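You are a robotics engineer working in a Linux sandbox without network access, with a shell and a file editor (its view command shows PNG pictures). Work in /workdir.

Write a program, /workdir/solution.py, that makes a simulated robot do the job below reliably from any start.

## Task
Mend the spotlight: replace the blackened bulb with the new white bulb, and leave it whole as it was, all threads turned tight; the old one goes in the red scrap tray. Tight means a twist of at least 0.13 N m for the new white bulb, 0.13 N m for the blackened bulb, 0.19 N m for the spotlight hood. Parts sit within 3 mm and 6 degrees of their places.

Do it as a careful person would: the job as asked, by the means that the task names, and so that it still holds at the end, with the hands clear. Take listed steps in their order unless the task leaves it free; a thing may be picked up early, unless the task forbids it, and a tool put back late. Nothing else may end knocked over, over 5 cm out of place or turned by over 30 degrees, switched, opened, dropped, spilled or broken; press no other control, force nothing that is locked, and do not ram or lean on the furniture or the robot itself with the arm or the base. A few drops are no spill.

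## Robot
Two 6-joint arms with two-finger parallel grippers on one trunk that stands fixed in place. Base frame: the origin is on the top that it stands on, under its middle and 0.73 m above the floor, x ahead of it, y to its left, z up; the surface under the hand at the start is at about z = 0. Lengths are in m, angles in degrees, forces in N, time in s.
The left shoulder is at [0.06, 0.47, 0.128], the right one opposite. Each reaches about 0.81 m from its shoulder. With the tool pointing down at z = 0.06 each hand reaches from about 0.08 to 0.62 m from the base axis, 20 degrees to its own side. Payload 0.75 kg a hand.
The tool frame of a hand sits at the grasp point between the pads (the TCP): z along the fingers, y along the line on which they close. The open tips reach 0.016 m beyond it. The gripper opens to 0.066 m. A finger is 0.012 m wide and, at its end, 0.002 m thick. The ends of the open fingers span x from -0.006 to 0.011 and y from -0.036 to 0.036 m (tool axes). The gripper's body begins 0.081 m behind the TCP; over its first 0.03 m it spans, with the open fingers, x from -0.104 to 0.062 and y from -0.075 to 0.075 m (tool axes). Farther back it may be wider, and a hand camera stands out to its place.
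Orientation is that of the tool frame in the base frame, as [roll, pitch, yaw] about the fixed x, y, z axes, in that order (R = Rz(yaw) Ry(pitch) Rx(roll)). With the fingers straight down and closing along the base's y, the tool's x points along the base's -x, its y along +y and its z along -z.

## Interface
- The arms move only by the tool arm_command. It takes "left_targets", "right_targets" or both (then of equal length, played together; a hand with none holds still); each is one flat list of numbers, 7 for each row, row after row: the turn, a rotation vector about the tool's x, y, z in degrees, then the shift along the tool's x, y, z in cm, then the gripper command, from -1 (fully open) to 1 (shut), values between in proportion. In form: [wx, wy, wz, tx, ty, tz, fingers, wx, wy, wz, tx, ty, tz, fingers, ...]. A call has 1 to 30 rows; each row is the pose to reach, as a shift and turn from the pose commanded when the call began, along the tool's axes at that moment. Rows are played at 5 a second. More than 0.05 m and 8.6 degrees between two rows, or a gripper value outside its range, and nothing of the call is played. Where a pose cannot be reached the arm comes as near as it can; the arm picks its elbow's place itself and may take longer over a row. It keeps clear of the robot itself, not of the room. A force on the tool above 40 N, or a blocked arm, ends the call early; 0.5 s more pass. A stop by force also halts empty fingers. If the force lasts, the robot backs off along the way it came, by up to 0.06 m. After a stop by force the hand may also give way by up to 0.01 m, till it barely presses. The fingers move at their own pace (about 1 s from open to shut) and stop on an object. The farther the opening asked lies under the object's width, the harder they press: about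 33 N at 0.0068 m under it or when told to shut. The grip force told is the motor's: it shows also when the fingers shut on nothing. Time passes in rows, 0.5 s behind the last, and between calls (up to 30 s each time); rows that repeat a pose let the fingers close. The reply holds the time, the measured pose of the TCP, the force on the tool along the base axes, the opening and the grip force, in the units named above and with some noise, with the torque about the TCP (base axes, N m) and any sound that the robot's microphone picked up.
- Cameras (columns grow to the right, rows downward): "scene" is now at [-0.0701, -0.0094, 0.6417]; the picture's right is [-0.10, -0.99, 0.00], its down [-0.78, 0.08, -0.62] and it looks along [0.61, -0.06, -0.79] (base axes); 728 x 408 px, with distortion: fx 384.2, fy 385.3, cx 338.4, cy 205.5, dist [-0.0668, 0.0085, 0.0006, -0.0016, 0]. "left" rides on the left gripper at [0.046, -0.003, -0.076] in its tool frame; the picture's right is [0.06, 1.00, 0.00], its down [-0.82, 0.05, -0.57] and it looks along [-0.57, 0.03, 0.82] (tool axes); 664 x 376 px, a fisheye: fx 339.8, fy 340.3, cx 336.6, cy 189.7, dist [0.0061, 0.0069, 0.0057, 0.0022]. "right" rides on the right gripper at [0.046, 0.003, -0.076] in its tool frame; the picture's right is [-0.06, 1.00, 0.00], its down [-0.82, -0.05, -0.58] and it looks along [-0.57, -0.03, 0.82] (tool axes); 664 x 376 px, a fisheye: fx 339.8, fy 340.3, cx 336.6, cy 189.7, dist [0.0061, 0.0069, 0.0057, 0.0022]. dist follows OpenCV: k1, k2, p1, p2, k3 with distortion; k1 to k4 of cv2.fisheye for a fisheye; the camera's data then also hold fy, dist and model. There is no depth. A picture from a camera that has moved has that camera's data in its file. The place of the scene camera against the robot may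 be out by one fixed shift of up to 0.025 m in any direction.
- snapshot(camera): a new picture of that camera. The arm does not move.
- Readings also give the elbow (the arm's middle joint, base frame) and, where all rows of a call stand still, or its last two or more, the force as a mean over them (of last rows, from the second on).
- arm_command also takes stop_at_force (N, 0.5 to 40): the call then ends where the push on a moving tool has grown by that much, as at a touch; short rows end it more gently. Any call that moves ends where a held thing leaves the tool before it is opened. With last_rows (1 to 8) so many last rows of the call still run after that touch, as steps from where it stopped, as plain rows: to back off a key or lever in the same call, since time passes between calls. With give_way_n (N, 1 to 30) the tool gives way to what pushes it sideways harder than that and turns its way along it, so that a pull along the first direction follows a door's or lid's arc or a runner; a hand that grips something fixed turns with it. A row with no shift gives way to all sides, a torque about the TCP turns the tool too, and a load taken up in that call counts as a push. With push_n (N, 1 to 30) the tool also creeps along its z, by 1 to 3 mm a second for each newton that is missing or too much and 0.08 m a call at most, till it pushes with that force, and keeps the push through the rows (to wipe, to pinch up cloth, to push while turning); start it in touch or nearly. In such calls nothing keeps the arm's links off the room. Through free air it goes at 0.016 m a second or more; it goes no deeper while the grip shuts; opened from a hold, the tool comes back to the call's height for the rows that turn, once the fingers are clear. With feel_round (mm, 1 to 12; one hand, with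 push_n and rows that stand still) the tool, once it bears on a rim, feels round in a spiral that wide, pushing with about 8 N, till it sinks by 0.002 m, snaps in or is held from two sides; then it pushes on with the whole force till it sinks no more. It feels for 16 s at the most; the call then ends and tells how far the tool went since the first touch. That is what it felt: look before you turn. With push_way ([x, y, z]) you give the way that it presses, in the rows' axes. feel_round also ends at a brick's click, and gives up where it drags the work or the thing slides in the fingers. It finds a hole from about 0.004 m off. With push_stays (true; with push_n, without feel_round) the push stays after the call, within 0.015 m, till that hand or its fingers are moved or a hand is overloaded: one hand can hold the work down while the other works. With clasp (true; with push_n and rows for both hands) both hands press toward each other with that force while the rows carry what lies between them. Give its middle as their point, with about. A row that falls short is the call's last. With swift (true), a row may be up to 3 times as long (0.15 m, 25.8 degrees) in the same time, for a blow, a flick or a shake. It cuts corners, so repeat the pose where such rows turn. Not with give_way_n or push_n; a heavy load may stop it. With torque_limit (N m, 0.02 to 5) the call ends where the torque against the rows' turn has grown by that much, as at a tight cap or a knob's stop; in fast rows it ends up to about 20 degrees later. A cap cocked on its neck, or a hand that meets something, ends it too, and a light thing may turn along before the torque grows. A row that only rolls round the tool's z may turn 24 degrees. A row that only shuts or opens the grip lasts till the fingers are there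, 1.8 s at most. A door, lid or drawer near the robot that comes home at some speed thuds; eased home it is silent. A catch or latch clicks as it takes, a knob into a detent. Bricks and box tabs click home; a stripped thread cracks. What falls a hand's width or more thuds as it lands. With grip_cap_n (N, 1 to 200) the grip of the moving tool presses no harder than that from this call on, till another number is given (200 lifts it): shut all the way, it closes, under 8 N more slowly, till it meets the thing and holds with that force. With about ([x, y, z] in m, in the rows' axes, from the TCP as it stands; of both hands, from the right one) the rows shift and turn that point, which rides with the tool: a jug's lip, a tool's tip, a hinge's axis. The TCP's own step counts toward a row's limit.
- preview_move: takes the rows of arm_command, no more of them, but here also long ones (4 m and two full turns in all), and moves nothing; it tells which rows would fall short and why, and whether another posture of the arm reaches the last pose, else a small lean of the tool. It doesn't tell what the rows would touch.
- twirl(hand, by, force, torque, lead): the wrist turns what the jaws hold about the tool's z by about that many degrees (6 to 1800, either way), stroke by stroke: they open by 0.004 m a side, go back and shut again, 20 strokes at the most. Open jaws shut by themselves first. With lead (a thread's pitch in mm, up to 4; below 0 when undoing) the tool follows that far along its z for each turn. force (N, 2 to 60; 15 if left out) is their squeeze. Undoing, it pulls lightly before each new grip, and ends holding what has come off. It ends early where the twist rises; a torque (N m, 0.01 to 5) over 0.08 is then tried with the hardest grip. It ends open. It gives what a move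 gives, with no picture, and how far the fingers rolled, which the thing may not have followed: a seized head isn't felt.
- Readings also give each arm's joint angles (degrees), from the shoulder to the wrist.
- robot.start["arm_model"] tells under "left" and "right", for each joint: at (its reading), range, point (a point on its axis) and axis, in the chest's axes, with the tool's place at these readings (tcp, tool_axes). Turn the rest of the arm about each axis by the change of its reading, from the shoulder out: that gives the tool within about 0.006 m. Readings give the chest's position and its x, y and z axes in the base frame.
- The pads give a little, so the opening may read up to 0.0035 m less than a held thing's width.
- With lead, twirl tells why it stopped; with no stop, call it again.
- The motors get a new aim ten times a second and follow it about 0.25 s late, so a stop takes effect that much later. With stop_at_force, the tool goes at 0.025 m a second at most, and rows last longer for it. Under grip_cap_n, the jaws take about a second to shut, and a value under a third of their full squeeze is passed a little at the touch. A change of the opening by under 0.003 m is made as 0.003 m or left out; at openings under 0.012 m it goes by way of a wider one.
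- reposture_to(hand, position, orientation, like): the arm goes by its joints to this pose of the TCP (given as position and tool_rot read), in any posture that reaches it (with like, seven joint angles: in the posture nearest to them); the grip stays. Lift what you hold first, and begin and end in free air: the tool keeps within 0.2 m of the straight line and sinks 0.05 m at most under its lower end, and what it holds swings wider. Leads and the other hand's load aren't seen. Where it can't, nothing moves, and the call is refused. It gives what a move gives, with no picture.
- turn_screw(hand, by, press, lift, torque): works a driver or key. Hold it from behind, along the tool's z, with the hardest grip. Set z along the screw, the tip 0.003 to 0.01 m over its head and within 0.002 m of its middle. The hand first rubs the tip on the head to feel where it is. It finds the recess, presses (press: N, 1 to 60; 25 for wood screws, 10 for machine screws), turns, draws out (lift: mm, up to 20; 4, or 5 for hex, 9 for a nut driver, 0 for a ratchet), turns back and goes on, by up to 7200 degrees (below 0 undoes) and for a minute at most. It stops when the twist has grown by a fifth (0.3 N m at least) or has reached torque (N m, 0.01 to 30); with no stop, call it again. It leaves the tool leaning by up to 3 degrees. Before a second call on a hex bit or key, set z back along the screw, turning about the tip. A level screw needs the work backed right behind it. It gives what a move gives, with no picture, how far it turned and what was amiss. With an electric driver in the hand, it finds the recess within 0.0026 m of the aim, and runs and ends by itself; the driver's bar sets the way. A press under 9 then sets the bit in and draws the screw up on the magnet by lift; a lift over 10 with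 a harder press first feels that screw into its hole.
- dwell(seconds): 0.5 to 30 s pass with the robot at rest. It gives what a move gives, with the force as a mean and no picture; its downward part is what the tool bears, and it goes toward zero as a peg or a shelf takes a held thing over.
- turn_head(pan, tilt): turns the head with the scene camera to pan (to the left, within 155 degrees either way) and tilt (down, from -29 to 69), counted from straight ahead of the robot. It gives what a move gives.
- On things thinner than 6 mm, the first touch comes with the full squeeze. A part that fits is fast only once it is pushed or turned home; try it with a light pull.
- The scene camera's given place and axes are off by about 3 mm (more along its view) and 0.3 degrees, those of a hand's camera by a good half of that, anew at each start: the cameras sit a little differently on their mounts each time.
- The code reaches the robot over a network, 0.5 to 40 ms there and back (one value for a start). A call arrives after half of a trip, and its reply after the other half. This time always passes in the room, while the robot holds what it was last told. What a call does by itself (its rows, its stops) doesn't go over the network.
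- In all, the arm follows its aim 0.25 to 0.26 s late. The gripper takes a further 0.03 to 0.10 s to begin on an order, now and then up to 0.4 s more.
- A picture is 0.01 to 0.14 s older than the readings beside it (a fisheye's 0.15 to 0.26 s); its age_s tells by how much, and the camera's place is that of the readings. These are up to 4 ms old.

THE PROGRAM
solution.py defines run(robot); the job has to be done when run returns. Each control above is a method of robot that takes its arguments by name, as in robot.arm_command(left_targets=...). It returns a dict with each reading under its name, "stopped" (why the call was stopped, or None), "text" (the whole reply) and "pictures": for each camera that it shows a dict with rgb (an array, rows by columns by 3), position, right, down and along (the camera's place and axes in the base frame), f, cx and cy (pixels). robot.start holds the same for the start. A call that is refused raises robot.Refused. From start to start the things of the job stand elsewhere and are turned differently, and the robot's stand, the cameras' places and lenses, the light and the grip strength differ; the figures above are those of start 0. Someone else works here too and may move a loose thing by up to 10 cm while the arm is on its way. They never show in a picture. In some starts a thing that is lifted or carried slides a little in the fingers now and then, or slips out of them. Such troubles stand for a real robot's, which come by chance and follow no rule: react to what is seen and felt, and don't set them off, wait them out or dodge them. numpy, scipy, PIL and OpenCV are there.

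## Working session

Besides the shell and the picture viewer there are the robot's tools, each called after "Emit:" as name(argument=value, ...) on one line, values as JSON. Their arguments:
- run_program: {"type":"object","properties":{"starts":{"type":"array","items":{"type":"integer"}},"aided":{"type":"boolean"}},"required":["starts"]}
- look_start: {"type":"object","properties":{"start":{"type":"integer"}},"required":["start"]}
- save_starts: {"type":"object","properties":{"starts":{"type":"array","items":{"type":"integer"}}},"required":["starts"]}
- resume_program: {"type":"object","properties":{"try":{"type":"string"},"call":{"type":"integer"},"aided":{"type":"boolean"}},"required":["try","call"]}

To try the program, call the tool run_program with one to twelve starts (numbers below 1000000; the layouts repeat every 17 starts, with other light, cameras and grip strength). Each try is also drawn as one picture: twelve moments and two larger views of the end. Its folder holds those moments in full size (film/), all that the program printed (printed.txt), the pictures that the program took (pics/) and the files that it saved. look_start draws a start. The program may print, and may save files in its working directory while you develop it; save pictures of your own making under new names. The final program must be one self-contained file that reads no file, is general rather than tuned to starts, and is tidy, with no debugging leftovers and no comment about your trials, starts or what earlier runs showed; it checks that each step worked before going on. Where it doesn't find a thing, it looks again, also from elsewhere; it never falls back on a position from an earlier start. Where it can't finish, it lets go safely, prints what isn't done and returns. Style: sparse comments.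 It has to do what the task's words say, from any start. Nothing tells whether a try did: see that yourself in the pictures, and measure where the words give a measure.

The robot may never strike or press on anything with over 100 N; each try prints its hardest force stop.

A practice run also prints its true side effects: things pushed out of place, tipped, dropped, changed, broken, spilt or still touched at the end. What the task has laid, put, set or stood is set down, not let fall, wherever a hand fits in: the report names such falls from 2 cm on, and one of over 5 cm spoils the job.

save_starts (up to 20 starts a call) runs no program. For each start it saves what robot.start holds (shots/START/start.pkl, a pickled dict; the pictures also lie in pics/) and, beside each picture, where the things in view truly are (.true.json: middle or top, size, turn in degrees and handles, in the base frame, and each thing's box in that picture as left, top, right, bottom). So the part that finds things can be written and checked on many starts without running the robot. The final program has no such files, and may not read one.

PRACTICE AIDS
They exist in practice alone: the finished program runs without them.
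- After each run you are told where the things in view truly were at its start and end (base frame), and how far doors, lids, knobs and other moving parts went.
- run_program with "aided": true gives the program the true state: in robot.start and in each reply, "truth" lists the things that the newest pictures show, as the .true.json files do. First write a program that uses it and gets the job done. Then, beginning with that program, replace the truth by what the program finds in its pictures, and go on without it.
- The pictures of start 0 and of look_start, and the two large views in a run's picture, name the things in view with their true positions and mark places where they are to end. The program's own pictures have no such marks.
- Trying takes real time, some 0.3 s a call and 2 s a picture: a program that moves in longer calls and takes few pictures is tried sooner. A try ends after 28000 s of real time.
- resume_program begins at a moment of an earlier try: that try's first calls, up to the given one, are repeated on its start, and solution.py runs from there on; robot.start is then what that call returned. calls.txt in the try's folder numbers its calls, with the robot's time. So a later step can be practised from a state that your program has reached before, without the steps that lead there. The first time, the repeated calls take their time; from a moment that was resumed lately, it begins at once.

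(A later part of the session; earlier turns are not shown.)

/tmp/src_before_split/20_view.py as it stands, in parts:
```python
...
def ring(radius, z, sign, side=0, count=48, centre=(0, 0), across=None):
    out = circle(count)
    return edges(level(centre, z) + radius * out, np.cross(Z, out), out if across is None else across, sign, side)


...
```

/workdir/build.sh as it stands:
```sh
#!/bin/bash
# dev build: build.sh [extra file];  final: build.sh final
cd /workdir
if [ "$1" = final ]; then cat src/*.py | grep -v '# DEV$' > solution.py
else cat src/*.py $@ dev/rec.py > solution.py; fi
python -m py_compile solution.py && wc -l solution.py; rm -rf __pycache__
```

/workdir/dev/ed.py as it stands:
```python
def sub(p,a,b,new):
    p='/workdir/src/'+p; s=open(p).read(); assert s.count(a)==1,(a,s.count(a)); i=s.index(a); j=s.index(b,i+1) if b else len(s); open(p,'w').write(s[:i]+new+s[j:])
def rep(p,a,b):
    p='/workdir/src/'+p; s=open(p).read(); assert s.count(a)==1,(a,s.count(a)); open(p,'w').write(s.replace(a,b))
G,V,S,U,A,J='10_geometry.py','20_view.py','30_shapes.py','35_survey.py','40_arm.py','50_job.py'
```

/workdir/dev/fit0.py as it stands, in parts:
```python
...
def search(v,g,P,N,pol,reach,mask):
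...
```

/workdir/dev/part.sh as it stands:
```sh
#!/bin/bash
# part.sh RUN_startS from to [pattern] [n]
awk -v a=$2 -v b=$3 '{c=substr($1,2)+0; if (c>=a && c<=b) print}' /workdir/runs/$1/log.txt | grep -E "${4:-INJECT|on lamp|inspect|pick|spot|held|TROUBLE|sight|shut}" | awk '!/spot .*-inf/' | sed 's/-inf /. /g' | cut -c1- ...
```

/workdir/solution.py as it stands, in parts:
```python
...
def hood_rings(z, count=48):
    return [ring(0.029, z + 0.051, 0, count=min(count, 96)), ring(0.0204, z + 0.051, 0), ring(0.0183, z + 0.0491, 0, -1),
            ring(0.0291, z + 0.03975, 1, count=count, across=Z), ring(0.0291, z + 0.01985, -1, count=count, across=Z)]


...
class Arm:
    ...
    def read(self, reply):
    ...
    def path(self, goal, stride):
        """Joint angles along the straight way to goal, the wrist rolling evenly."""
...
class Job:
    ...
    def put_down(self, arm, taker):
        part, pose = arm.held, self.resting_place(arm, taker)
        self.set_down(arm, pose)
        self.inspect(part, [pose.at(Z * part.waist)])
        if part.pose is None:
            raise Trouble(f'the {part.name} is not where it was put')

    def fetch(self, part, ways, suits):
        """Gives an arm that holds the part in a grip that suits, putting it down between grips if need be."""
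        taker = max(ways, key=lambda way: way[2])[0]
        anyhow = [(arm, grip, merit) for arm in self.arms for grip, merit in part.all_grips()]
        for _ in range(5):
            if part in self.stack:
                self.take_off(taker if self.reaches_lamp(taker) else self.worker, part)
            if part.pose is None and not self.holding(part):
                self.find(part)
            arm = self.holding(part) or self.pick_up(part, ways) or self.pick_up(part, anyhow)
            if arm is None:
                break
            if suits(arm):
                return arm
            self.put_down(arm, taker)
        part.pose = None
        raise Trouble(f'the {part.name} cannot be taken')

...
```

Emit:
run_program(starts=[70,71,72,73,74,75,76,77], aided=true)

```text
start 70: the program ran to its end; ended at 642 s after 509 calls; force stops 0; side effects: none; picture: runs/039_start70/film.png
truly, at the start (base frame, m): swivel spotlight middle [0.2, -0.02, 0.034], turned -86.0 degrees; frosted lens middle [0.155, -0.023, 0.099], turned -86.0 degrees; new white bulb middle [0.295, -0.182, 0.018], turned -96.0 degrees; spotlight hood middle [0.155, -0.023, 0.086], turned -86.0 degrees; dud tray top [0.234, 0.191, 0.004], turned -59.0 degrees; leaflet middle [0.512, 0.008, 0.133], turned -90.0 degrees; red scrap tray middle [0.234, 0.191, 0.015], turned -59.0 degrees; bulb board middle [0.278, -0.238, 0.015], turned -115.0 degrees
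truly, at the end (base frame, m): swivel spotlight middle [0.2, -0.02, 0.034], turned -86.0 degrees; frosted lens middle [0.156, -0.022, 0.099], turned -114.0 degrees; spotlight hood middle [0.155, -0.023, 0.086], turned -121.0 degrees; blackened bulb middle [0.251, 0.215, 0.019], turned -121.0 degrees; dud tray top [0.234, 0.191, 0.004], turned -59.0 degrees; yellow napkin middle [0.287, 0.592, 0.023], its own corners [[0.274, 0.602, 0.007], [0.323, 0.527, 0.005], [0.292, 0.556, 0.046], [0.3, 0.644, 0.005]], 15% lying open; white linen tub middle [0.3, 0.595, 0.015], turned -90.0 degrees; bulb board middle [0.278, -0.238, 0.015], turned -115.0 degrees; red scrap tray middle [0.234, 0.191, 0.015], turned -59.0 degrees
Trying to take off the lens and collar: drop

start 71: the program ran to its end; ended at 637 s after 499 calls; force stops 0; side effects: none; picture: runs/039_start71/film.png
truly, at the start (base frame, m): swivel spotlight middle [0.349, -0.057, 0.034], turned -103.0 degrees; frosted lens middle [0.305, -0.047, 0.099], turned -103.0 degrees; new white bulb middle [0.283, -0.248, 0.023], turned -151.0 degrees; spotlight hood middle [0.305, -0.047, 0.086], turned -103.0 degrees; dud tray top [0.201, 0.15, 0.004], turned -59.0 degrees; bulb board middle [0.257, -0.228, 0.015], turned -79.0 degrees; red scrap tray middle [0.201, 0.15, 0.015], turned -59.0 degrees; leaflet middle [0.602, -0.034, 0.133], turned -90.0 degrees
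truly, at the end (base frame, m): swivel spotlight middle [0.347, -0.059, 0.034], turned -101.0 degrees; frosted lens middle [0.303, -0.051, 0.099], turned -98.0 degrees; new white bulb middle [0.302, -0.051, 0.058], turned -71.0 degrees; spotlight hood middle [0.302, -0.051, 0.086], turned -104.0 degrees; blackened bulb middle [0.192, 0.154, 0.019], turned 1.0 degrees; dud tray top [0.201, 0.151, 0.004], turned -59.0 degrees; yellow napkin middle [0.287, 0.592, 0.023], its own corners [[0.274, 0.602, 0.007], [0.323, 0.527, 0.005], [0.292, 0.556, 0.046], [0.3, 0.644, 0.005]], 15% lying open; white linen tub middle [0.3, 0.595, 0.015], turned -90.0 degrees; bulb board middle [0.257, -0.228, 0.015], turned -79.0 degrees; red scrap tray middle [0.201, 0.151, 0.015], turned -59.0 degrees
Trying to take off the lens and collar: drop

start 72: the program ran to its end; ended at 714 s after 592 calls; force stops 0; side effects: none; picture: runs/039_start72/film.png
truly, at the start (base frame, m): swivel spotlight middle [0.16, 0.169, 0.034], turned -112.0 degrees; frosted lens middle [0.118, 0.186, 0.099], turned -112.0 degrees; new white bulb middle [0.289, -0.043, 0.023], turned 82.0 degrees; spotlight hood middle [0.118, 0.186, 0.086], turned -112.0 degrees; dud tray top [0.272, 0.414, 0.004], turned -72.0 degrees; red scrap tray middle [0.272, 0.414, 0.015], turned -72.0 degrees; leaflet middle [0.523, 0.055, 0.133], turned -96.0 degrees
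truly, at the end (base frame, m): swivel spotlight middle [0.159, 0.171, 0.034], turned -113.0 degrees; frosted lens middle [0.117, 0.188, 0.099], turned -114.0 degrees; spotlight hood middle [0.117, 0.188, 0.086], turned -133.0 degrees; blackened bulb middle [0.266, 0.415, 0.019], turned -88.0 degrees; dud tray top [0.271, 0.414, 0.004], turned -72.0 degrees; red scrap tray middle [0.271, 0.414, 0.015], turned -72.0 degrees; yellow napkin middle [0.287, 0.792, 0.023], its own corners [[0.274, 0.802, 0.007], [0.323, 0.727, 0.005], [0.292, 0.756, 0.046], [0.3, 0.844, 0.005]], 15% lying open; white linen tub middle [0.3, 0.795, 0.015], turned -90.0 degrees
Trying to take off the lens and collar: drop

start 73: the program ran to its end; ended at 788 s after 611 calls; force stops 0; side effects: none; picture: runs/039_start73/film.png
truly, at the start (base frame, m): swivel spotlight middle [0.311, -0.023, 0.034], turned -96.0 degrees; frosted lens middle [0.266, -0.019, 0.099], turned -96.0 degrees; new white bulb middle [0.301, -0.199, 0.015], turned -110.0 degrees; spotlight hood middle [0.266, -0.019, 0.086], turned -96.0 degrees; dud tray top [0.288, 0.179, 0.004], turned -70.0 degrees; red scrap tray middle [0.288, 0.179, 0.015], turned -70.0 degrees; bulb board middle [0.208, -0.236, 0.015], turned -69.0 degrees; leaflet middle [0.573, -0.023, 0.133], turned -99.0 degrees
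truly, at the end (base frame, m): swivel spotlight middle [0.309, -0.023, 0.034], turned -97.0 degrees; frosted lens middle [0.265, -0.018, 0.099], turned -97.0 degrees; spotlight hood middle [0.264, -0.018, 0.086], turned -102.0 degrees; blackened bulb middle [0.272, 0.214, 0.019], turned -72.0 degrees; dud tray top [0.288, 0.179, 0.004], turned -70.0 degrees; yellow napkin middle [0.287, 0.592, 0.023], its own corners [[0.274, 0.602, 0.007], [0.323, 0.527, 0.005], [0.292, 0.556, 0.046], [0.3, 0.644, 0.005]], 15% lying open; white linen tub middle [0.3, 0.595, 0.015], turned -90.0 degrees; bulb board middle [0.208, -0.236, 0.015], turned -69.0 degrees; red scrap tray middle [0.288, 0.179, 0.015], turned -70.0 degrees
Trying to screw the new bulb in: there is no room to put the new bulb down
Trying to screw the new bulb in: there is no room to put the new bulb down
Trying to put the collar and lens back: drop

start 74: the program ran to its end; ended at 680 s after 536 calls; force stops 0; side effects: none; picture: runs/039_start74/film.png
truly, at the start (base frame, m): swivel spotlight middle [0.302, -0.016, 0.034], turned -95.0 degrees; frosted lens middle [0.257, -0.012, 0.099], turned -95.0 degrees; new white bulb middle [0.173, -0.197, 0.018], turned 19.0 degrees; spotlight hood middle [0.257, -0.012, 0.086], turned -95.0 degrees; dud tray top [0.25, 0.246, 0.004], turned -110.0 degrees; red scrap tray middle [0.25, 0.246, 0.015], turned -110.0 degrees; bulb board middle [0.225, -0.187, 0.015], turned -99.0 degrees; leaflet middle [0.529, 0.015, 0.133], turned -89.0 degrees
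truly, at the end (base frame, m): swivel spotlight middle [0.301, -0.016, 0.034], turned -95.0 degrees; frosted lens middle [0.257, -0.013, 0.099], turned -73.0 degrees; spotlight hood middle [0.257, -0.012, 0.086], turned -105.0 degrees; blackened bulb middle [0.264, 0.284, 0.019], turned -119.0 degrees; dud tray top [0.25, 0.246, 0.004], turned -110.0 degrees; yellow napkin middle [0.237, 0.642, 0.023], its own corners [[0.224, 0.652, 0.007], [0.273, 0.577, 0.005], [0.242, 0.606, 0.046], [0.25, 0.694, 0.005]], 15% lying open; white linen tub middle [0.25, 0.645, 0.015], turned -90.0 degrees; red scrap tray middle [0.25, 0.246, 0.015], turned -110.0 degrees; bulb board middle [0.225, -0.187, 0.015], turned -99.0 degrees
Trying to take off the lens and collar: drop

start 75: the program ran to its end; ended at 787 s after 628 calls; force stops 0; side effects: none; picture: runs/039_start75/film.png
truly, at the start (base frame, m): swivel spotlight middle [0.157, 0.077, 0.034], turned -89.0 degrees; frosted lens middle [0.112, 0.076, 0.099], turned -89.0 degrees; new white bulb middle [0.285, -0.097, 0.023], turned 48.0 degrees; spotlight hood middle [0.112, 0.076, 0.086], turned -89.0 degrees; dud tray top [0.277, 0.296, 0.004], turned -81.0 degrees; red scrap tray middle [0.277, 0.296, 0.015], turned -81.0 degrees; bulb board middle [0.278, -0.136, 0.015], turned -108.0 degrees
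truly, at the end (base frame, m): swivel spotlight middle [0.156, 0.078, 0.034], turned -90.0 degrees; frosted lens middle [0.11, 0.078, 0.099], turned -67.0 degrees; spotlight hood middle [0.111, 0.078, 0.086], turned -95.0 degrees; blackened bulb middle [0.276, 0.298, 0.019], turned -94.0 degrees; dud tray top [0.277, 0.296, 0.004], turned -81.0 degrees; red scrap tray middle [0.277, 0.296, 0.015], turned -81.0 degrees; yellow napkin middle [0.287, 0.692, 0.023], its own corners [[0.274, 0.702, 0.007], [0.323, 0.627, 0.005], [0.292, 0.656, 0.046], [0.3, 0.744, 0.005]], 15% lying open; white linen tub middle [0.3, 0.695, 0.015], turned -90.0 degrees; bulb board middle [0.278, -0.136, 0.015], turned -108.0 degrees
Trying to take off the lens and collar: drop
Trying to take off the lens and collar: the lens has come off its collar

start 76: the program ran to its end; ended at 813 s after 651 calls; force stops 0; side effects: none; picture: runs/039_start76/film.png
truly, at the start (base frame, m): swivel spotlight middle [0.27, -0.098, 0.034], turned -107.0 degrees; frosted lens middle [0.227, -0.085, 0.099], turned -107.0 degrees; new white bulb middle [0.243, -0.289, 0.023], turned 81.0 degrees; spotlight hood middle [0.227, -0.085, 0.086], turned -107.0 degrees; dud tray top [0.246, 0.11, 0.004], turned -82.0 degrees; red scrap tray middle [0.246, 0.11, 0.015], turned -82.0 degrees; bulb board middle [0.277, -0.283, 0.015], turned -79.0 degrees; leaflet middle [0.539, -0.099, 0.133], turned -81.0 degrees
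truly, at the end (base frame, m): swivel spotlight middle [0.269, -0.099, 0.034], turned -106.0 degrees; frosted lens middle [0.226, -0.085, 0.099], turned -138.0 degrees; new white bulb middle [0.226, -0.086, 0.058], turned 14.0 degrees; spotlight hood middle [0.226, -0.086, 0.086], turned -123.0 degrees; blackened bulb middle [0.225, 0.112, 0.019], turned 10.0 degrees; dud tray top [0.246, 0.11, 0.004], turned -82.0 degrees; yellow napkin middle [0.287, 0.542, 0.023], its own corners [[0.274, 0.552, 0.007], [0.323, 0.477, 0.005], [0.292, 0.506, 0.046], [0.3, 0.594, 0.005]], 15% lying open; white linen tub middle [0.3, 0.545, 0.015], turned -90.0 degrees; bulb board middle [0.277, -0.283, 0.015], turned -79.0 degrees; red scrap tray middle [0.246, 0.11, 0.015], turned -82.0 degrees
Trying to take off the lens and collar: the lens has come off its collar
Trying to take off the lens and collar: the spotlight is not as it was
Trying to put the collar and lens back: the collar is not where it was

start 77: the program ran to its end; ended at 725 s after 572 calls; force stops 0; side effects: none; picture: runs/039_start77/film.png
truly, at the start (base frame, m): swivel spotlight middle [0.262, 0.09, 0.034], turned -89.0 degrees; frosted lens middle [0.217, 0.089, 0.099], turned -89.0 degrees; new white bulb middle [0.082, -0.048, 0.015], turned 164.0 degrees; spotlight hood middle [0.217, 0.089, 0.086], turned -89.0 degrees; dud tray top [0.162, 0.277, 0.004], turned -113.0 degrees; red scrap tray middle [0.162, 0.277, 0.015], turned -113.0 degrees; leaflet middle [0.496, 0.076, 0.133], turned -91.0 degrees
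truly, at the end (base frame, m): swivel spotlight middle [0.262, 0.09, 0.034], turned -89.0 degrees; frosted lens middle [0.216, 0.089, 0.099], turned -68.0 degrees; spotlight hood middle [0.217, 0.09, 0.086], turned -109.0 degrees; blackened bulb middle [0.153, 0.291, 0.019], turned -91.0 degrees; dud tray top [0.162, 0.277, 0.004], turned -113.0 degrees; yellow napkin middle [0.187, 0.692, 0.023], its own corners [[0.174, 0.702, 0.007], [0.223, 0.627, 0.005], [0.192, 0.656, 0.046], [0.2, 0.744, 0.005]], 15% lying open; red scrap tray middle [0.162, 0.277, 0.015], turned -113.0 degrees; white linen tub middle [0.2, 0.695, 0.015], turned -90.0 degrees
Trying to put the collar and lens back: drop
```

```bash
cd /workdir; dev/part.sh 039_start73 200 330 'TROUBLE|pick|held|inspect|on lamp|spot' 40;  dev/part.sh 039_start76 100 640 'INJECT|TROUBLE|collar|on lamp' 40
```

```text
c208 p24 t290 held blackened bulb 0.7017 [-3.5 -1.   2.3] 3.123 0.7017 0.7755
c225 p25 t307 pick new bulb left 30 [. . . . . . . . . -inf]
c225 p25 t307 pick new bulb right -45 [. . . . . . . . . . . . . . . . . . . . . . . . -0.2821 -0.8061 -1.601 -4.449 . . . -0.238 -0.07385 -
c240 p27 t334 TROUBLE screw the new bulb in there is no room to put the new bulb down mount:1486 stand_bulb:1423 fetch:1364 put_down:1344 re
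c247 p28 t348 TROUBLE screw the new bulb in there is no room to put the new bulb down mount:1486 stand_bulb:1423 fetch:1364 put_down:1344 re
c252 p29 t358 spot 74 [ 0.29 -0.47  0.  ] 3.779
c257 p30 t370 held new bulb 0.6486 [0.091 0.245 0.144] 0.972 0.6486 0.747
c272 p31 t392 inspect new bulb 0.6432 [ 0.274 -0.483  0.013] 27.12 71.54
c272 p31 t392 pick new bulb right 36 [. . . . . 1.721 3.023 2.643 2.308 1.963]
c292 p34 t419 held new bulb 0.7759 [ 0.968 -0.285 -0.438] 0.2922 0.7759 0.781
c298 p35 t427 held new bulb 0.5357 [ 0.326 -0.052 -0.542] 0.3851 0.5357 0.5587
c301 p36 t431 held new bulb 0.583 [ 0.284  0.021 -0.244] 0.2987 0.583 0.5918
c309 p37 t438 held new bulb 0.5471 [ 0.74   0.1   -0.574] 1.044 0.5471 0.5593
c107 p14 t146 lamp+ lens on its collar 0.8662 -0.75 [221.4 -76.3  86.7] -17.04 0.1964
c111 p15 t150 lamp+ lens on its collar 0.8479 -0.75 [221.5 -76.4  86.1] -17.14 0.1677
c116 p15 t154 shut lens on its collar 0.0479 [-0.6 -2.1 -0.1] [0.45  0.466 0.402]
c116 p15 t154 INJECT lens only True
c127 p16 t170 held lens on its collar 0.6249 [ 0.8  0.2 18.3] 0.6348 0.1923 0.6249
c127 p16 t170 TROUBLE take off the lens and collar the lens has come off its collar set_aside:1390 put_down:1345 set_down:1283 sight_held:11
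c160 p20 t218 on lamp [collar] [0.5736 0.6943 0.5496]
c164 p21 t222 lamp+ collar 0.6956 -0.75 [222.  -76.3  86.6] -16.94 0.3857
c167 p22 t226 lamp+ collar 0.4106 -1.5 [220.5 -77.1  90.4] -16.71 1.099
c167 p22 t226 TROUBLE take off the lens and collar the spotlight is not as it was set_aside:1390 fetch:1356 take_off:1260 grasp:1225 close_i
c179 p24 t246 lamp+ collar 0.7051 -1.5 [222.  -76.4  86.5] -17.08 0.3162
c183 p25 t251 lamp+ collar 0.6606 -1.5 [222.3 -76.1  86.2] -17.17 0.2404
c186 p25 t254 shut collar 0.0479 [-0.9  0.3 -0.4] [ 0.036 -0.431 -0.716]
c192 p26 t263 held collar 0.6211 [ 0.9 -0.1 -1.3] 0.5847 0.6211 0.6269
c209 p27 t280 inspect collar 0.5389 [ 0.401 -0.366  0.03 ] -6.226 0.7677
c214 p28 t285 inspect collar 0.689 [ 0.402 -0.366  0.023] -119.3 14.4
c403 p47 t537 pick collar right 0 [3.722]
c409 p48 t547 sight collar 0.398 [ 403.8 -359.3  -10.1] [ -2.5  -0.  -16.2] 9.142
c414 p49 t553 sight collar 0.3594 [ 401.9 -361.5   -9. ] [-1.9 -2.2  1.1] 6.55
c414 p49 t553 TROUBLE put the collar and lens back the collar is not where it was mount:1486 slip_over:1495 fetch:1359 pick_up:1323 grasp:12
c426 p51 t572 on lamp [collar] [0.8351 0.4908 0.5267]
c430 p52 t579 inspect collar 0.587 [ 0.402 -0.366  0.028] 77.95 0.1406
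c430 p52 t579 pick collar right 0 [3.979]
c435 p53 t586 sight collar 0.4927 [ 401.  -365.8   -4.5] [-0.8  0.2 -4.5] 0.005327
c438 p54 t589 sight collar 0.5685 [ 400.4 -365.9   -4.7] [-0.535 -0.121 -0.28 ] 0.02032
c443 p54 t594 shut collar 0.0479 [-0.6 -1.1  1. ] [0.284 0.303 0.049]
c448 p55 t603 held collar 0.6258 [ 0.02  -0.203  0.173] 0.5723 0.6258 0.6327
c452 p56 t608 held collar 0.6065 [-0.104 -0.062 -0.044] 0.3764 0.6065 0.6103
c480 p57 t631 lamp+ collar 0.7173 -1.5 [220.3 -77.4  86. ] -16.54 0.4259
```

```bash
cd /workdir; python - <<'E'
import sys; sys.path.insert(0,'dev')
from ed import *
rep(J,"""        taker = max(ways, key=lambda way: way[2])[0]
""","""        taker = max(ways, key=lambda way: way[2])[0]
        able = [arm for arm, _, merit in ways if merit > -np.inf]
""")
rep(J,"""            self.put_down(arm, taker)
        part.pose = None
""","""            self.put_down(arm, arm if arm in able else taker)
        part.pose = None
""")
rep(S,"""    return [ring(0.029, z + 0.051, 0, count=min(count, 96)), ring(0.0204, z + 0.051, 0), ring(0.0183, z + 0.0491, 0, -1),
            ring(0.0291, z + 0.03975, 1, count=count, across=Z), ring(0.0291, z + 0.01985, -1, count=count, across=Z)]
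""","""    top = z + 0.051
    band = [ring(0.0291, z + up, sign, count=count, across=Z) for up, sign in ((0.03975, 1), (0.01985, -1))]
    return [ring(0.029, top, 0, count=min(count, 96)), ring(0.0204, top, 0), ring(0.0183, top - 0.0019, 0, -1), *band]
""")
E
./build.sh final; awk 'length>120{print FILENAME": "FNR": "length}' solution.py; python -m pyflakes solution.py 2>&1 | head; sed -n 1,84p src/10_geometry.py; cat src/20_view.py
```

```text
1540 solution.py
python3.13: No module named pyflakes
from collections import namedtuple
from itertools import product

import cv2
import numpy as np
from scipy import ndimage
from scipy.spatial.transform import Rotation

X, Y, Z = np.eye(3)
norm = np.linalg.norm


class Trouble(Exception):
    """A step did not come out as it should."""


def unit(v):
    return v / np.maximum(norm(v, axis=-1, keepdims=True), 1e-12)


def turn(vector):
    return cv2.Rodrigues(np.radians(np.asarray(vector, float)))[0]


def turn_vector(R):
    return Rotation.from_matrix(R).as_rotvec(degrees=True)


def angle(a, b):
    return np.degrees(np.arctan2(norm(np.cross(a, b)), a @ b))


def swing(a, b, part=1.0):
    """The shortest turn from direction a toward direction b."""
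    return turn(unit(np.cross(a, b)) * angle(a, b) * part)


def heading(yaw):
    return turn(Z * yaw) @ X


def yaw_of(v):
    return np.degrees(np.arctan2(v[1], v[0]))


def level(p, z=0.0):
    return np.array([p[0], p[1], z])


def pointing_down(yaw):
    """Tool orientation with the fingers down and the camera looking toward yaw."""
    return turn(Z * yaw) @ np.diag([-1.0, 1.0, -1.0])


class Pose(namedtuple('Pose', 'p R')):
    def __matmul__(self, other):
        return Pose(self.at(other.p), self.R @ other.R)

    def at(self, local):
        return np.asarray(local) @ self.R.T + self.p

    def local(self, points):
        return (np.asarray(points) - self.p) @ self.R

    def inverse(self):
        return Pose(-self.p @ self.R, self.R.T)

    def shifted(self, by):
        return Pose(self.p + by, self.R)

    def turned(self, R, about):
        return Pose(about + R @ (self.p - about), R @ self.R)

    def spun(self, by):
        return Pose(self.p, self.R @ turn(Z * by))

    def spun_like(self, other):
        return Pose(self.p, swing(other.axis, self.axis) @ other.R)

    @property
    def axis(self):
        return self.R[:, 2]

    @property


class View:
    """One picture with its camera. R holds the picture's right, down and along as columns."""

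    def __init__(self, picture):
        self.rgb = np.ascontiguousarray(picture['rgb'])
        self.p = np.array(picture['position'], float)
        self.R = Rotation.from_matrix(np.array([picture['right'], picture['down'], picture['along']]).T).as_matrix()
        self.f = np.array([picture['f'], picture.get('fy', picture['f'])])
        self.c = np.array([picture['cx'], picture['cy']])
        self.dist = np.r_[picture.get('dist', []), np.zeros(5)]
        self.fisheye = picture.get('model') == 'fisheye'
        self.tone = cv2.GaussianBlur(self.rgb @ np.float32([0.7, 0.3, 0]), (0, 0), 0.8)
        self.gradient = np.dstack(np.gradient(self.tone)[::-1])
        self.clear = np.zeros(self.tone.shape, np.float32)
        self.clear[3:-3, 3:-3] = 1

    def pixels(self, local):
        x, y, z = np.moveaxis(local, -1, 0)
        k = self.dist
        if self.fisheye:
            r = np.maximum(np.hypot(x, y), 1e-12)
            a = np.arctan2(r, z)
            gain = a * np.polyval([k[3], k[2], k[1], k[0], 1], a * a) / r
            u, v = x * gain, y * gain
        else:
            x, y = x / np.maximum(z, 1e-3), y / np.maximum(z, 1e-3)
            s = x * x + y * y
            gain = np.polyval([k[4], k[1], k[0], 1], s)
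            u = x * gain + 2 * k[2] * x * y + k[3] * (s + 2 * x * x)
            v = y * gain + 2 * k[3] * x * y + k[2] * (s + 2 * y * y)
        return np.stack([u, v], -1) * self.f + self.c

    def project(self, points):
        return self.pixels((np.asarray(points) - self.p) @ self.R)

    def rays(self, uv):
        uv = np.asarray(uv, float)
        flat = (uv - self.c) / self.f
        for _ in range(10):
            r = norm(flat, axis=-1, keepdims=True)
            parts = (unit(flat) * np.sin(r), np.cos(r)) if self.fisheye else (flat, np.ones_like(r))
            local = np.concatenate(parts, -1)
            flat = flat + (uv - self.pixels(local)) / self.f
        return unit(local) @ self.R.T

    def on_level(self, uv, z):
        rays = self.rays(uv)
        return self.p + rays * (z - self.p[2]) / rays[..., 2:]

    def covered(self, hulls, margin=3):
        """The part of the picture that the hulls of these sets of points cover."""
        mask = np.zeros(self.tone.shape, np.uint8)
        for points in hulls:
            hull = cv2.convexHull(self.project(points).round().astype(np.int32))
            cv2.fillConvexPoly(mask, hull, 1)
            cv2.polylines(mask, [hull], True, 1, 2 * margin)
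        return mask > 0

    def blank(self, *hulls):
        self.clear[self.covered(hulls)] = 0

    def edge_offsets(self, uv, normal, sign, reach):
        """How far along each normal the best edge of that sign lies, and how clear it is (0 to 1)."""
        steps = np.arange(-reach - 1, reach + 1.01, 0.25)
        line = uv[:, None] + steps[:, None] * normal[:, None]
        beside = normal[:, None, ::-1] * [1, -1]
        profile = np.mean([sample(self.tone, line + k * beside, cv2.INTER_CUBIC) for k in (-1, 0, 1)], 0)
        slope, steps = signed(profile[:, 4:] - profile[:, :-4], sign[:, None]), steps[3:-3]
        peaks = slope[:, 1:-1] * ((slope[:, 1:-1] >= slope[:, 2:]) & (slope[:, 1:-1] >= slope[:, :-2]))
        peaks = np.maximum(peaks - 1.5, 0)
        best = (np.sqrt(peaks) * np.exp(-0.5 * (steps / reach) ** 2)).argmax(1)
        strength = peaks[np.arange(len(best)), best]
        facing = (unit(sample(self.gradient, uv + steps[best, None] * normal)) * normal).sum(1)
        return steps[best], strength / np.hypot(strength, 3) * facing ** 4


def sample(image, uv, how=cv2.INTER_LINEAR):
    if not uv.size:
        return np.zeros(uv.shape[:-1] + image.shape[2:])
    flat = np.float32(uv).reshape(-1, uv.shape[-2], 2)
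    return cv2.remap(image, flat, None, how, borderMode=cv2.BORDER_REPLICATE).reshape(uv.shape[:-1] + image.shape[2:])


def signed(slope, sign):
    return np.where(sign == 0, np.abs(slope), slope * sign)


def edges(points, along, across, sign, side=0):
    """Rows of point, direction of the edge, direction across it, the sign of the step in brightness,
    and the side from which the edge shows. 0 stands for either."""
    flags = np.ones((len(points), 1))
    return np.hstack([*np.broadcast_arrays(points, along, across), flags * np.c_[sign], flags * side])


def circle(count):
    a = np.linspace(0, 2 * np.pi, count, endpoint=False)
    return np.c_[np.cos(a), np.sin(a), 0 * a]


def ring(radius, z, sign, side=0, count=48, centre=(0, 0), across=None):
    out = circle(count)
    return edges(level(centre, z) + radius * out, np.cross(Z, out), out if across is None else across, sign, side)


def line(a, b, across, sign, count, side=0):
    a, b = np.array(a, float), np.array(b, float)
    return edges(a + np.linspace(0.05, 0.95, count)[:, None] * (b - a), unit(b - a), across, sign, side)


class Shape:
    """A thing's visible edges, and the profile (radius, z) that is turned about its z axis."""

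    def __init__(self, profile, marks, outline=None):
        self.profile, self.marks, self.outline = np.array(profile, float), np.vstack(marks), outline
        self.radius, self.height = self.profile.max(0)

    def holds(self, points):
        radius = np.interp(points[..., 2], self.profile[:, 1], self.profile[:, 0], 0, 0)
        return norm(points[..., :2], axis=-1) < radius - 0.0003

    def hides(self, points, eye):
        sight = unit(eye - points)
        nearest = -(points[:, :2] * sight[:, :2]).sum(1) / ((sight[:, :2] ** 2).sum(1) + 1e-12)
        levels = (self.profile[:, 1] - points[:, 2:]) / (sight[:, 2:] + 1e-12)
        far = np.clip(np.c_[nearest, levels - 1e-5, levels + 1e-5], 0.001, norm(eye - points, axis=1)[:, None])
        behind = self.holds(points[:, None] + sight[:, None] * far[..., None]).any(1)
        return np.where(self.holds(points), sight[:, 2] < 0.5, behind)

    def contour(self, eye):
        """Where the turned surface grazes the line of sight."""
        run = np.diff(self.profile, axis=0)
        slants = np.arctan2(-run[:, 0], run[:, 1])
        rows = []
        for start, step, slant, onward, sign in zip(self.profile, run, slants, np.r_[slants[1:], 1.5], self.outline):
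            if sign is not None:
                rows += [(*(start + unit(step) * s), slant, sign) for s in np.arange(0.0005, norm(step), 0.001)]
                rows += [(*(start + step), a, sign) for a in np.arange(slant, onward, 0.03)]
        r, z, slant, sign = np.array(rows).T
        cosine = (r - np.tan(slant) * (eye[2] - z)) / max(norm(eye[:2]), 1e-9)
        r, z, slant, sign, cosine = (np.tile(v[np.abs(cosine) < 1], 2) for v in (r, z, slant, sign, cosine))
        a = np.arctan2(eye[1], eye[0]) + np.arccos(cosine) * np.repeat([1, -1], len(r) // 2)
        points = np.c_[r * np.cos(a), r * np.sin(a), z]
        normals = np.c_[np.cos(slant) * np.cos(a), np.cos(slant) * np.sin(a), np.sin(slant)]
        return edges(points, unit(np.cross(normals, eye - points)), normals, sign)

    def seen_from(self, eye):
        found = np.vstack([self.marks, self.contour(eye)]) if self.outline else self.marks
        facing = ((eye - found[:, :3]) * found[:, 6:9]).sum(1) * found[:, 10] >= 0
        return found[facing & ~self.hides(found[:, :3], eye)]

    def hulls(self):
        """The corners of its convex slices."""
        rims = np.array([circle(24) * r + Z * z for r, z in self.profile])
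        return np.hstack([rims[:-1], rims[1:]])


def trace(view, shape, pose):
    """A shape's edges in a picture: points in space, pixels, normals in the picture and signs."""
    found = shape.seen_from(pose.local(view.p))
    cells = np.round(view.project(pose.at(found[:, :3])) / 2.5) @ [1, 4096]
    found = found[np.sort(np.unique(cells, return_index=True)[1])]
    points = pose.at(found[:, :3])
    uv = view.project(points)
    along, across = (view.project(points + 1e-4 * found[:, i:i + 3] @ pose.R.T) - uv for i in (3, 6))
    normal = unit(along[:, ::-1] * [1, -1])
    normal[(normal * across).sum(1) < 0] *= -1
    return points, uv, normal, found[:, 9]


def refine(view, shape, guess, slack, reaches=(6, 4, 3, 2, 2)):
    """Lay a shape's edges on the picture's. slack is how far (m, degrees) the guess may be out.

    Gives the pose and how well the edges agree (0 to 1)."""
    pose, total = guess, np.zeros(6)
    prior = np.diag(np.r_[np.ones(3) * slack[0], np.ones(3) * np.radians(slack[1])] ** -2.0)
    for reach in reaches:
        points, uv, normal, sign = trace(view, shape, pose)
        shown = sample(view.clear, uv) > 0.5
        if shown.sum() < 12:
            return guess, 0.0
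        offset, clarity = view.edge_offsets(uv, normal, sign, reach)
        clarity *= shown & (sample(view.clear, uv + offset[:, None] * normal) > 0.5)
        pivot = pose.at(Z * shape.height)
        pull = np.stack([((view.project(points + 1e-5 * e) - uv) * normal).sum(1) for e in (X, Y, Z)], 1) / 1e-5
        J, step = np.hstack([pull, np.cross(points - pivot, pull)]), np.zeros(6)
        for scale in reach * np.array([1, 0.6, 0.4, 0.25, 0.25, 0.25]):
            weighted = J.T * clarity / (scale ** 2 + (offset - J @ step) ** 2) / 8
            step = np.linalg.solve(weighted @ J + prior, weighted @ offset - prior @ total)
        total += step
        pose = pose.turned(turn(np.degrees(step[3:])), pivot).shifted(step[:3])
    return pose, clarity @ np.exp(-0.5 * (offset - J @ step) ** 2) / max(shown.sum(), 0.3 * len(shown))


def polish(view, shape, fit, slack, rounds=3):
    """Try the fit again from poses around it, to get off a wrong edge."""
    for _ in range(rounds):
        pose, score = fit
        top = pose.at(Z * shape.height)
        seeds = [pose.turned(turn(by * way), top) for by in (6, 13) for way in circle(5) @ pose.R.T]
        seeds += [pose.shifted(k * way) for k in (-1, 1) for way in (0.06 * (top - view.p), 0.003 * pose.axis)]
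        fit = max([fit] + [refine(view, shape, seed, slack) for seed in seeds], key=lambda entry: entry[1])
        if fit[1] < score + 0.02:
            break
    return fit


def sweep(view, shape, guesses, span, count=3):
    """Slide each guess over the level within span; gives the places where the edges agree best."""
    scale = view.f[0] / norm(guesses[0].at(Z * shape.height) - view.p)
    blur = float(np.clip(span * scale / 14, 1.2, 5))
    soft = cv2.GaussianBlur(np.log(view.tone + 30), (0, 0), blur)
    slope = np.dstack(np.gradient(soft)[::-1]) * blur * view.clear[..., None]
    slope /= norm(slope, axis=-1, keepdims=True) + 0.06
    ticks = np.arange(-span, span + 1e-9, 1.3 * blur / scale)
    shifts = np.stack(np.meshgrid(ticks, ticks, [0.0]), -1).reshape(-1, 3)
    ranked = []
    for guess in guesses:
        points, _, normal, sign = (v[::2] for v in trace(view, shape, guess))
        seen = sample(slope, view.project(points + shifts[:, None]))
        stray = np.abs((seen * normal[:, ::-1] * [1, -1]).sum(-1))
        score = (signed((seen * normal).sum(-1), sign) - stray).sum(1) / max(len(points), 1)
        peaks = score == ndimage.maximum_filter(score.reshape(len(ticks), -1), 5).ravel()
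        ranked += [(score[i], guess.shifted(shifts[i])) for i in np.flatnonzero(peaks)]
    return [pose for _, pose in sorted(ranked, key=lambda entry: -entry[0])[:count]]


def locate(view, shape, guesses, span, slack, reaches=(8, 6, 4, 3, 2, 2), count=4):
    fits = [refine(view, shape, seed, slack, reaches) for seed in sweep(view, shape, guesses, span, count)]
    return max(fits, key=lambda fit: fit[1])
```

```bash
cd /workdir; python - <<'E'
import ast,re,collections
s=open('solution.py').read(); t=ast.parse(s)
words=collections.Counter(re.findall(r'[A-Za-z_]\w*',s))
names=set()
for n in ast.walk(t):
    if isinstance(n,(ast.FunctionDef,ast.ClassDef)): names.add(n.name)
    if isinstance(n,ast.Name) and isinstance(n.ctx,ast.Store): names.add(n.id)
    if isinstance(n,ast.Attribute) and isinstance(n.ctx,ast.Store): names.add(n.attr)
print('once:',[n for n in names if words[n]<2])
for f in ast.walk(t):
    if isinstance(f,ast.FunctionDef):
        st={n.id for n in ast.walk(f) if isinstance(n,ast.Name) and isinstance(n.ctx,ast.Store)}|{a.arg for a in f.args.args}
        ld={n.id for n in ast.walk(f) if isinstance(n,ast.Name) and isinstance(n.ctx,ast.Load)}
        if st-ld-{'_','self'}: print(f.name,st-ld-{'_','self'})
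print([w for w in ('log','keep','mark','where','truth','open','DEV') if re.search(r'(?<![.\w])'+w+r'\(',s)])
E
for d in runs/037_start* runs/039_start7[0-3]; do echo "== $d"; grep -E ' roll ' $d/log.txt | awk '{ if ($5>100) printf "F%.2f ", $7; else if ($5>0) printf "w%.0f:%.2f ", $6,$7; else printf "U%.2f ",$7 } END{print ""}'; done
```

```text
once: ['__matmul__']
shows_whole {'grip'}
[]
== runs/037_start0
U-0.05 U-0.06 F-0.00 U-0.03 F-0.00 U-0.04 F0.02 U0.03 U-0.04 U-0.08 F-0.03 U-0.03 F0.01 U-0.05 F0.03 U-0.02 F0.04 U-0.04 F0.04 U-0.02 F0.00 U-0.01 F-0.20 w111:0.10 w112:0.19 w114:0.23 w116:0.24 w118:0.21 w120:0.25 w122:0.26 w124:0.26 w125:0.37 F0.03 U0.03 F0.03 U0.00 F0.08 U0.02 F-0.28 w109:0.01 w109:0.26 w111:0.35 w112:0.31 w114:0.36 w116:0.38 w118:0.36 w120:0.53 
== runs/037_start4
U-0.06 U-0.06 F-0.01 U-0.00 F-0.01 U-0.03 F-0.00 U-0.01 U-0.05 U-0.03 F-0.02 U-0.06 F-0.05 U-0.03 F-0.03 U0.01 F0.06 U0.00 F0.04 U-0.02 F0.05 U-0.00 F-0.25 w114:-0.04 w114:0.22 w116:0.21 w118:0.21 w120:0.23 w121:0.48 F0.03 U0.01 F0.05 U0.00 F0.06 U0.00 F0.05 U0.04 F-0.26 w-76:0.01 w-76:0.27 w-75:0.37 w-73:0.36 w-71:0.40 w-69:0.38 w-67:0.37 w-65:0.41 w-65:0.67 
== runs/037_start52
U-0.07 U-0.09 F-0.02 U-0.05 F-0.03 U0.00 F0.01 U0.01 U-0.07 U-0.05 F0.00 U0.00 F0.01 U-0.03 F-0.01 U-0.02 F0.09 U0.01 F0.06 U0.03 F0.02 U0.03 F-0.15 w126:0.10 w127:0.17 w129:0.18 w131:0.19 w133:0.24 w135:0.23 w137:0.24 w139:0.24 w141:0.29 w141:0.54 F0.03 U-0.01 F0.02 U0.02 F0.06 U-0.01 F0.04 U0.01 F-0.39 w-85:-0.09 w-85:0.09 w-84:0.25 w-81:0.13 w-80:0.20 w-78:0.31 w-76:0.28 w-75:0.40 w-72:0.34 w-71:0.48 
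== runs/037_start59
U-0.03 U-0.02 F-0.04 U-0.07 F-0.01 U-0.02 F0.01 U-0.02 U-0.09 U-0.06 F-0.01 U-0.04 F0.02 U-0.03 F-0.02 U0.01 F0.03 U0.02 F0.05 U0.01 F0.01 U0.02 F-0.19 w134:0.05 w135:0.28 w137:0.23 w139:0.29 w141:0.27 w142:0.45 F0.07 U-0.02 F-0.00 U0.02 F0.04 U0.03 F-0.28 w113:-0.03 w113:0.28 w114:0.36 w116:0.37 w118:0.37 w120:0.37 w122:0.34 w123:0.50 
== runs/037_start70
U-0.04 U-0.04 F0.01 U-0.06 F0.01 U-0.04 F-0.03 U0.02 U-0.04 U-0.04 F-0.02 U-0.02 F0.01 U-0.02 F0.03 U-0.02 F0.00 U0.03 F0.02 U-0.00 F0.04 U0.07 F-0.19 w113:0.05 w113:0.19 w115:0.26 w117:0.25 w119:0.27 w121:0.27 w123:0.29 w125:0.26 w125:0.57 F0.03 U0.01 F0.08 U0.01 F0.03 U-0.02 F-0.33 w108:-0.09 w108:0.20 w109:0.30 w111:0.34 w113:0.35 w115:0.32 w117:0.30 w120:0.22 w121:0.38 w123:0.40 w125:0.37 w126:0.45 
== runs/037_start79
U-0.03 U-0.03 F0.02 U-0.02 F0.05 U-0.09 F0.03 U-0.04 U-0.06 U-0.05 F-0.02 U-0.08 F0.01 U-0.07 F-0.01 U-0.04 F0.03 U-0.01 F0.03 U-0.01 F-0.00 U0.01 F-0.14 w129:0.05 w130:0.21 w132:0.23 w134:0.25 w136:0.25 w138:0.28 w140:0.25 w142:0.24 w143:0.44 F0.05 U-0.03 F0.04 U0.02 F0.06 U-0.01 F0.04 U0.01 F-0.21 w-90:0.01 w-90:0.23 w-88:0.24 w-86:0.31 w-85:0.33 w-83:0.37 w-81:0.37 w-79:0.41 w-77:0.39 w-75:0.40 w-73:0.49 
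== runs/039_start70
U-0.08 U-0.03 F0.01 U-0.04 F0.04 U-0.04 F-0.03 U-0.00 U-0.00 U-0.04 F0.00 U-0.03 F0.02 U-0.00 F-0.01 U-0.02 F0.03 U0.03 F0.07 U0.01 F0.01 U-0.02 F-0.16 w112:0.08 w113:0.18 w115:0.24 w117:0.20 w119:0.22 w120:0.24 w122:0.26 w125:0.27 w127:0.25 w127:0.42 F0.08 U-0.01 F0.05 U-0.01 F0.01 U-0.00 F0.05 U0.00 F-0.22 w13:0.01 w14:0.24 w15:0.25 w17:0.31 w19:0.29 w21:0.31 w23:0.22 w25:0.29 w27:0.35 w28:0.38 w30:0.33 w32:0.33 w34:0.35 w36:0.50 
== runs/039_start71
U-0.02 U-0.05 F-0.02 U-0.06 F-0.01 U-0.09 F-0.02 U-0.00 U-0.05 U-0.09 F-0.02 U-0.07 F-0.03 U-0.07 F0.01 U-0.00 F0.03 U0.02 F0.07 U0.03 F0.06 U0.01 F-0.21 w118:0.07 w119:0.20 w121:0.25 w123:0.22 w125:0.25 w127:0.24 w128:0.45 F0.08 U0.03 F0.05 U0.05 F0.02 U-0.03 F-0.21 w109:0.02 w110:0.24 w112:0.29 w114:0.27 w116:0.30 w117:0.40 w120:0.35 w122:0.40 w123:0.38 w125:0.44 
== runs/039_start72
U-0.05 U-0.06 F-0.01 U0.00 F-0.02 U0.00 F-0.00 U-0.01 U-0.01 U-0.01 F-0.01 U-0.05 F0.02 U0.01 F0.04 U0.02 F0.03 U-0.03 F-0.00 U0.01 F0.04 U-0.04 F-0.21 w115:0.03 w116:0.22 w118:0.24 w120:0.22 w122:0.22 w124:0.22 w126:0.27 w126:0.45 F0.05 U-0.01 F0.01 U-0.02 F0.06 U-0.01 F0.03 U0.01 F-0.31 w-74:0.01 w-74:0.27 w-73:0.32 w-71:0.39 w-69:0.39 w-67:0.42 w-65:0.39 w-64:0.56 
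== runs/039_start73
U0.00 U-0.08 F0.01 U-0.03 F-0.02 U-0.04 F-0.00 U0.00 U-0.06 U-0.01 F-0.00 U-0.06 F-0.03 U-0.05 F0.01 U-0.01 F0.10 U0.04 F-0.00 U-0.01 F0.03 U-0.02 F-0.24 w113:0.04 w114:0.20 w116:0.22 w118:0.26 w120:0.25 w122:0.27 w123:0.38 F0.03 U0.04 F0.03 U-0.00 F0.03 U-0.03 F0.08 U0.02 F-0.24 w-89:0.06 w-88:0.23 w-87:0.30 w-85:0.31 w-83:0.30 w-81:0.37 w-80:0.35 w-77:0.22 w-75:0.21 w-73:0.35 w-72:0.36 w-70:0.34 w-68:0.38 w-67:0.51 
```

```bash
cd /workdir; ./build.sh final; mkdir -p versions; cp solution.py versions/final_v1.py
```

```text
1540 solution.py
```

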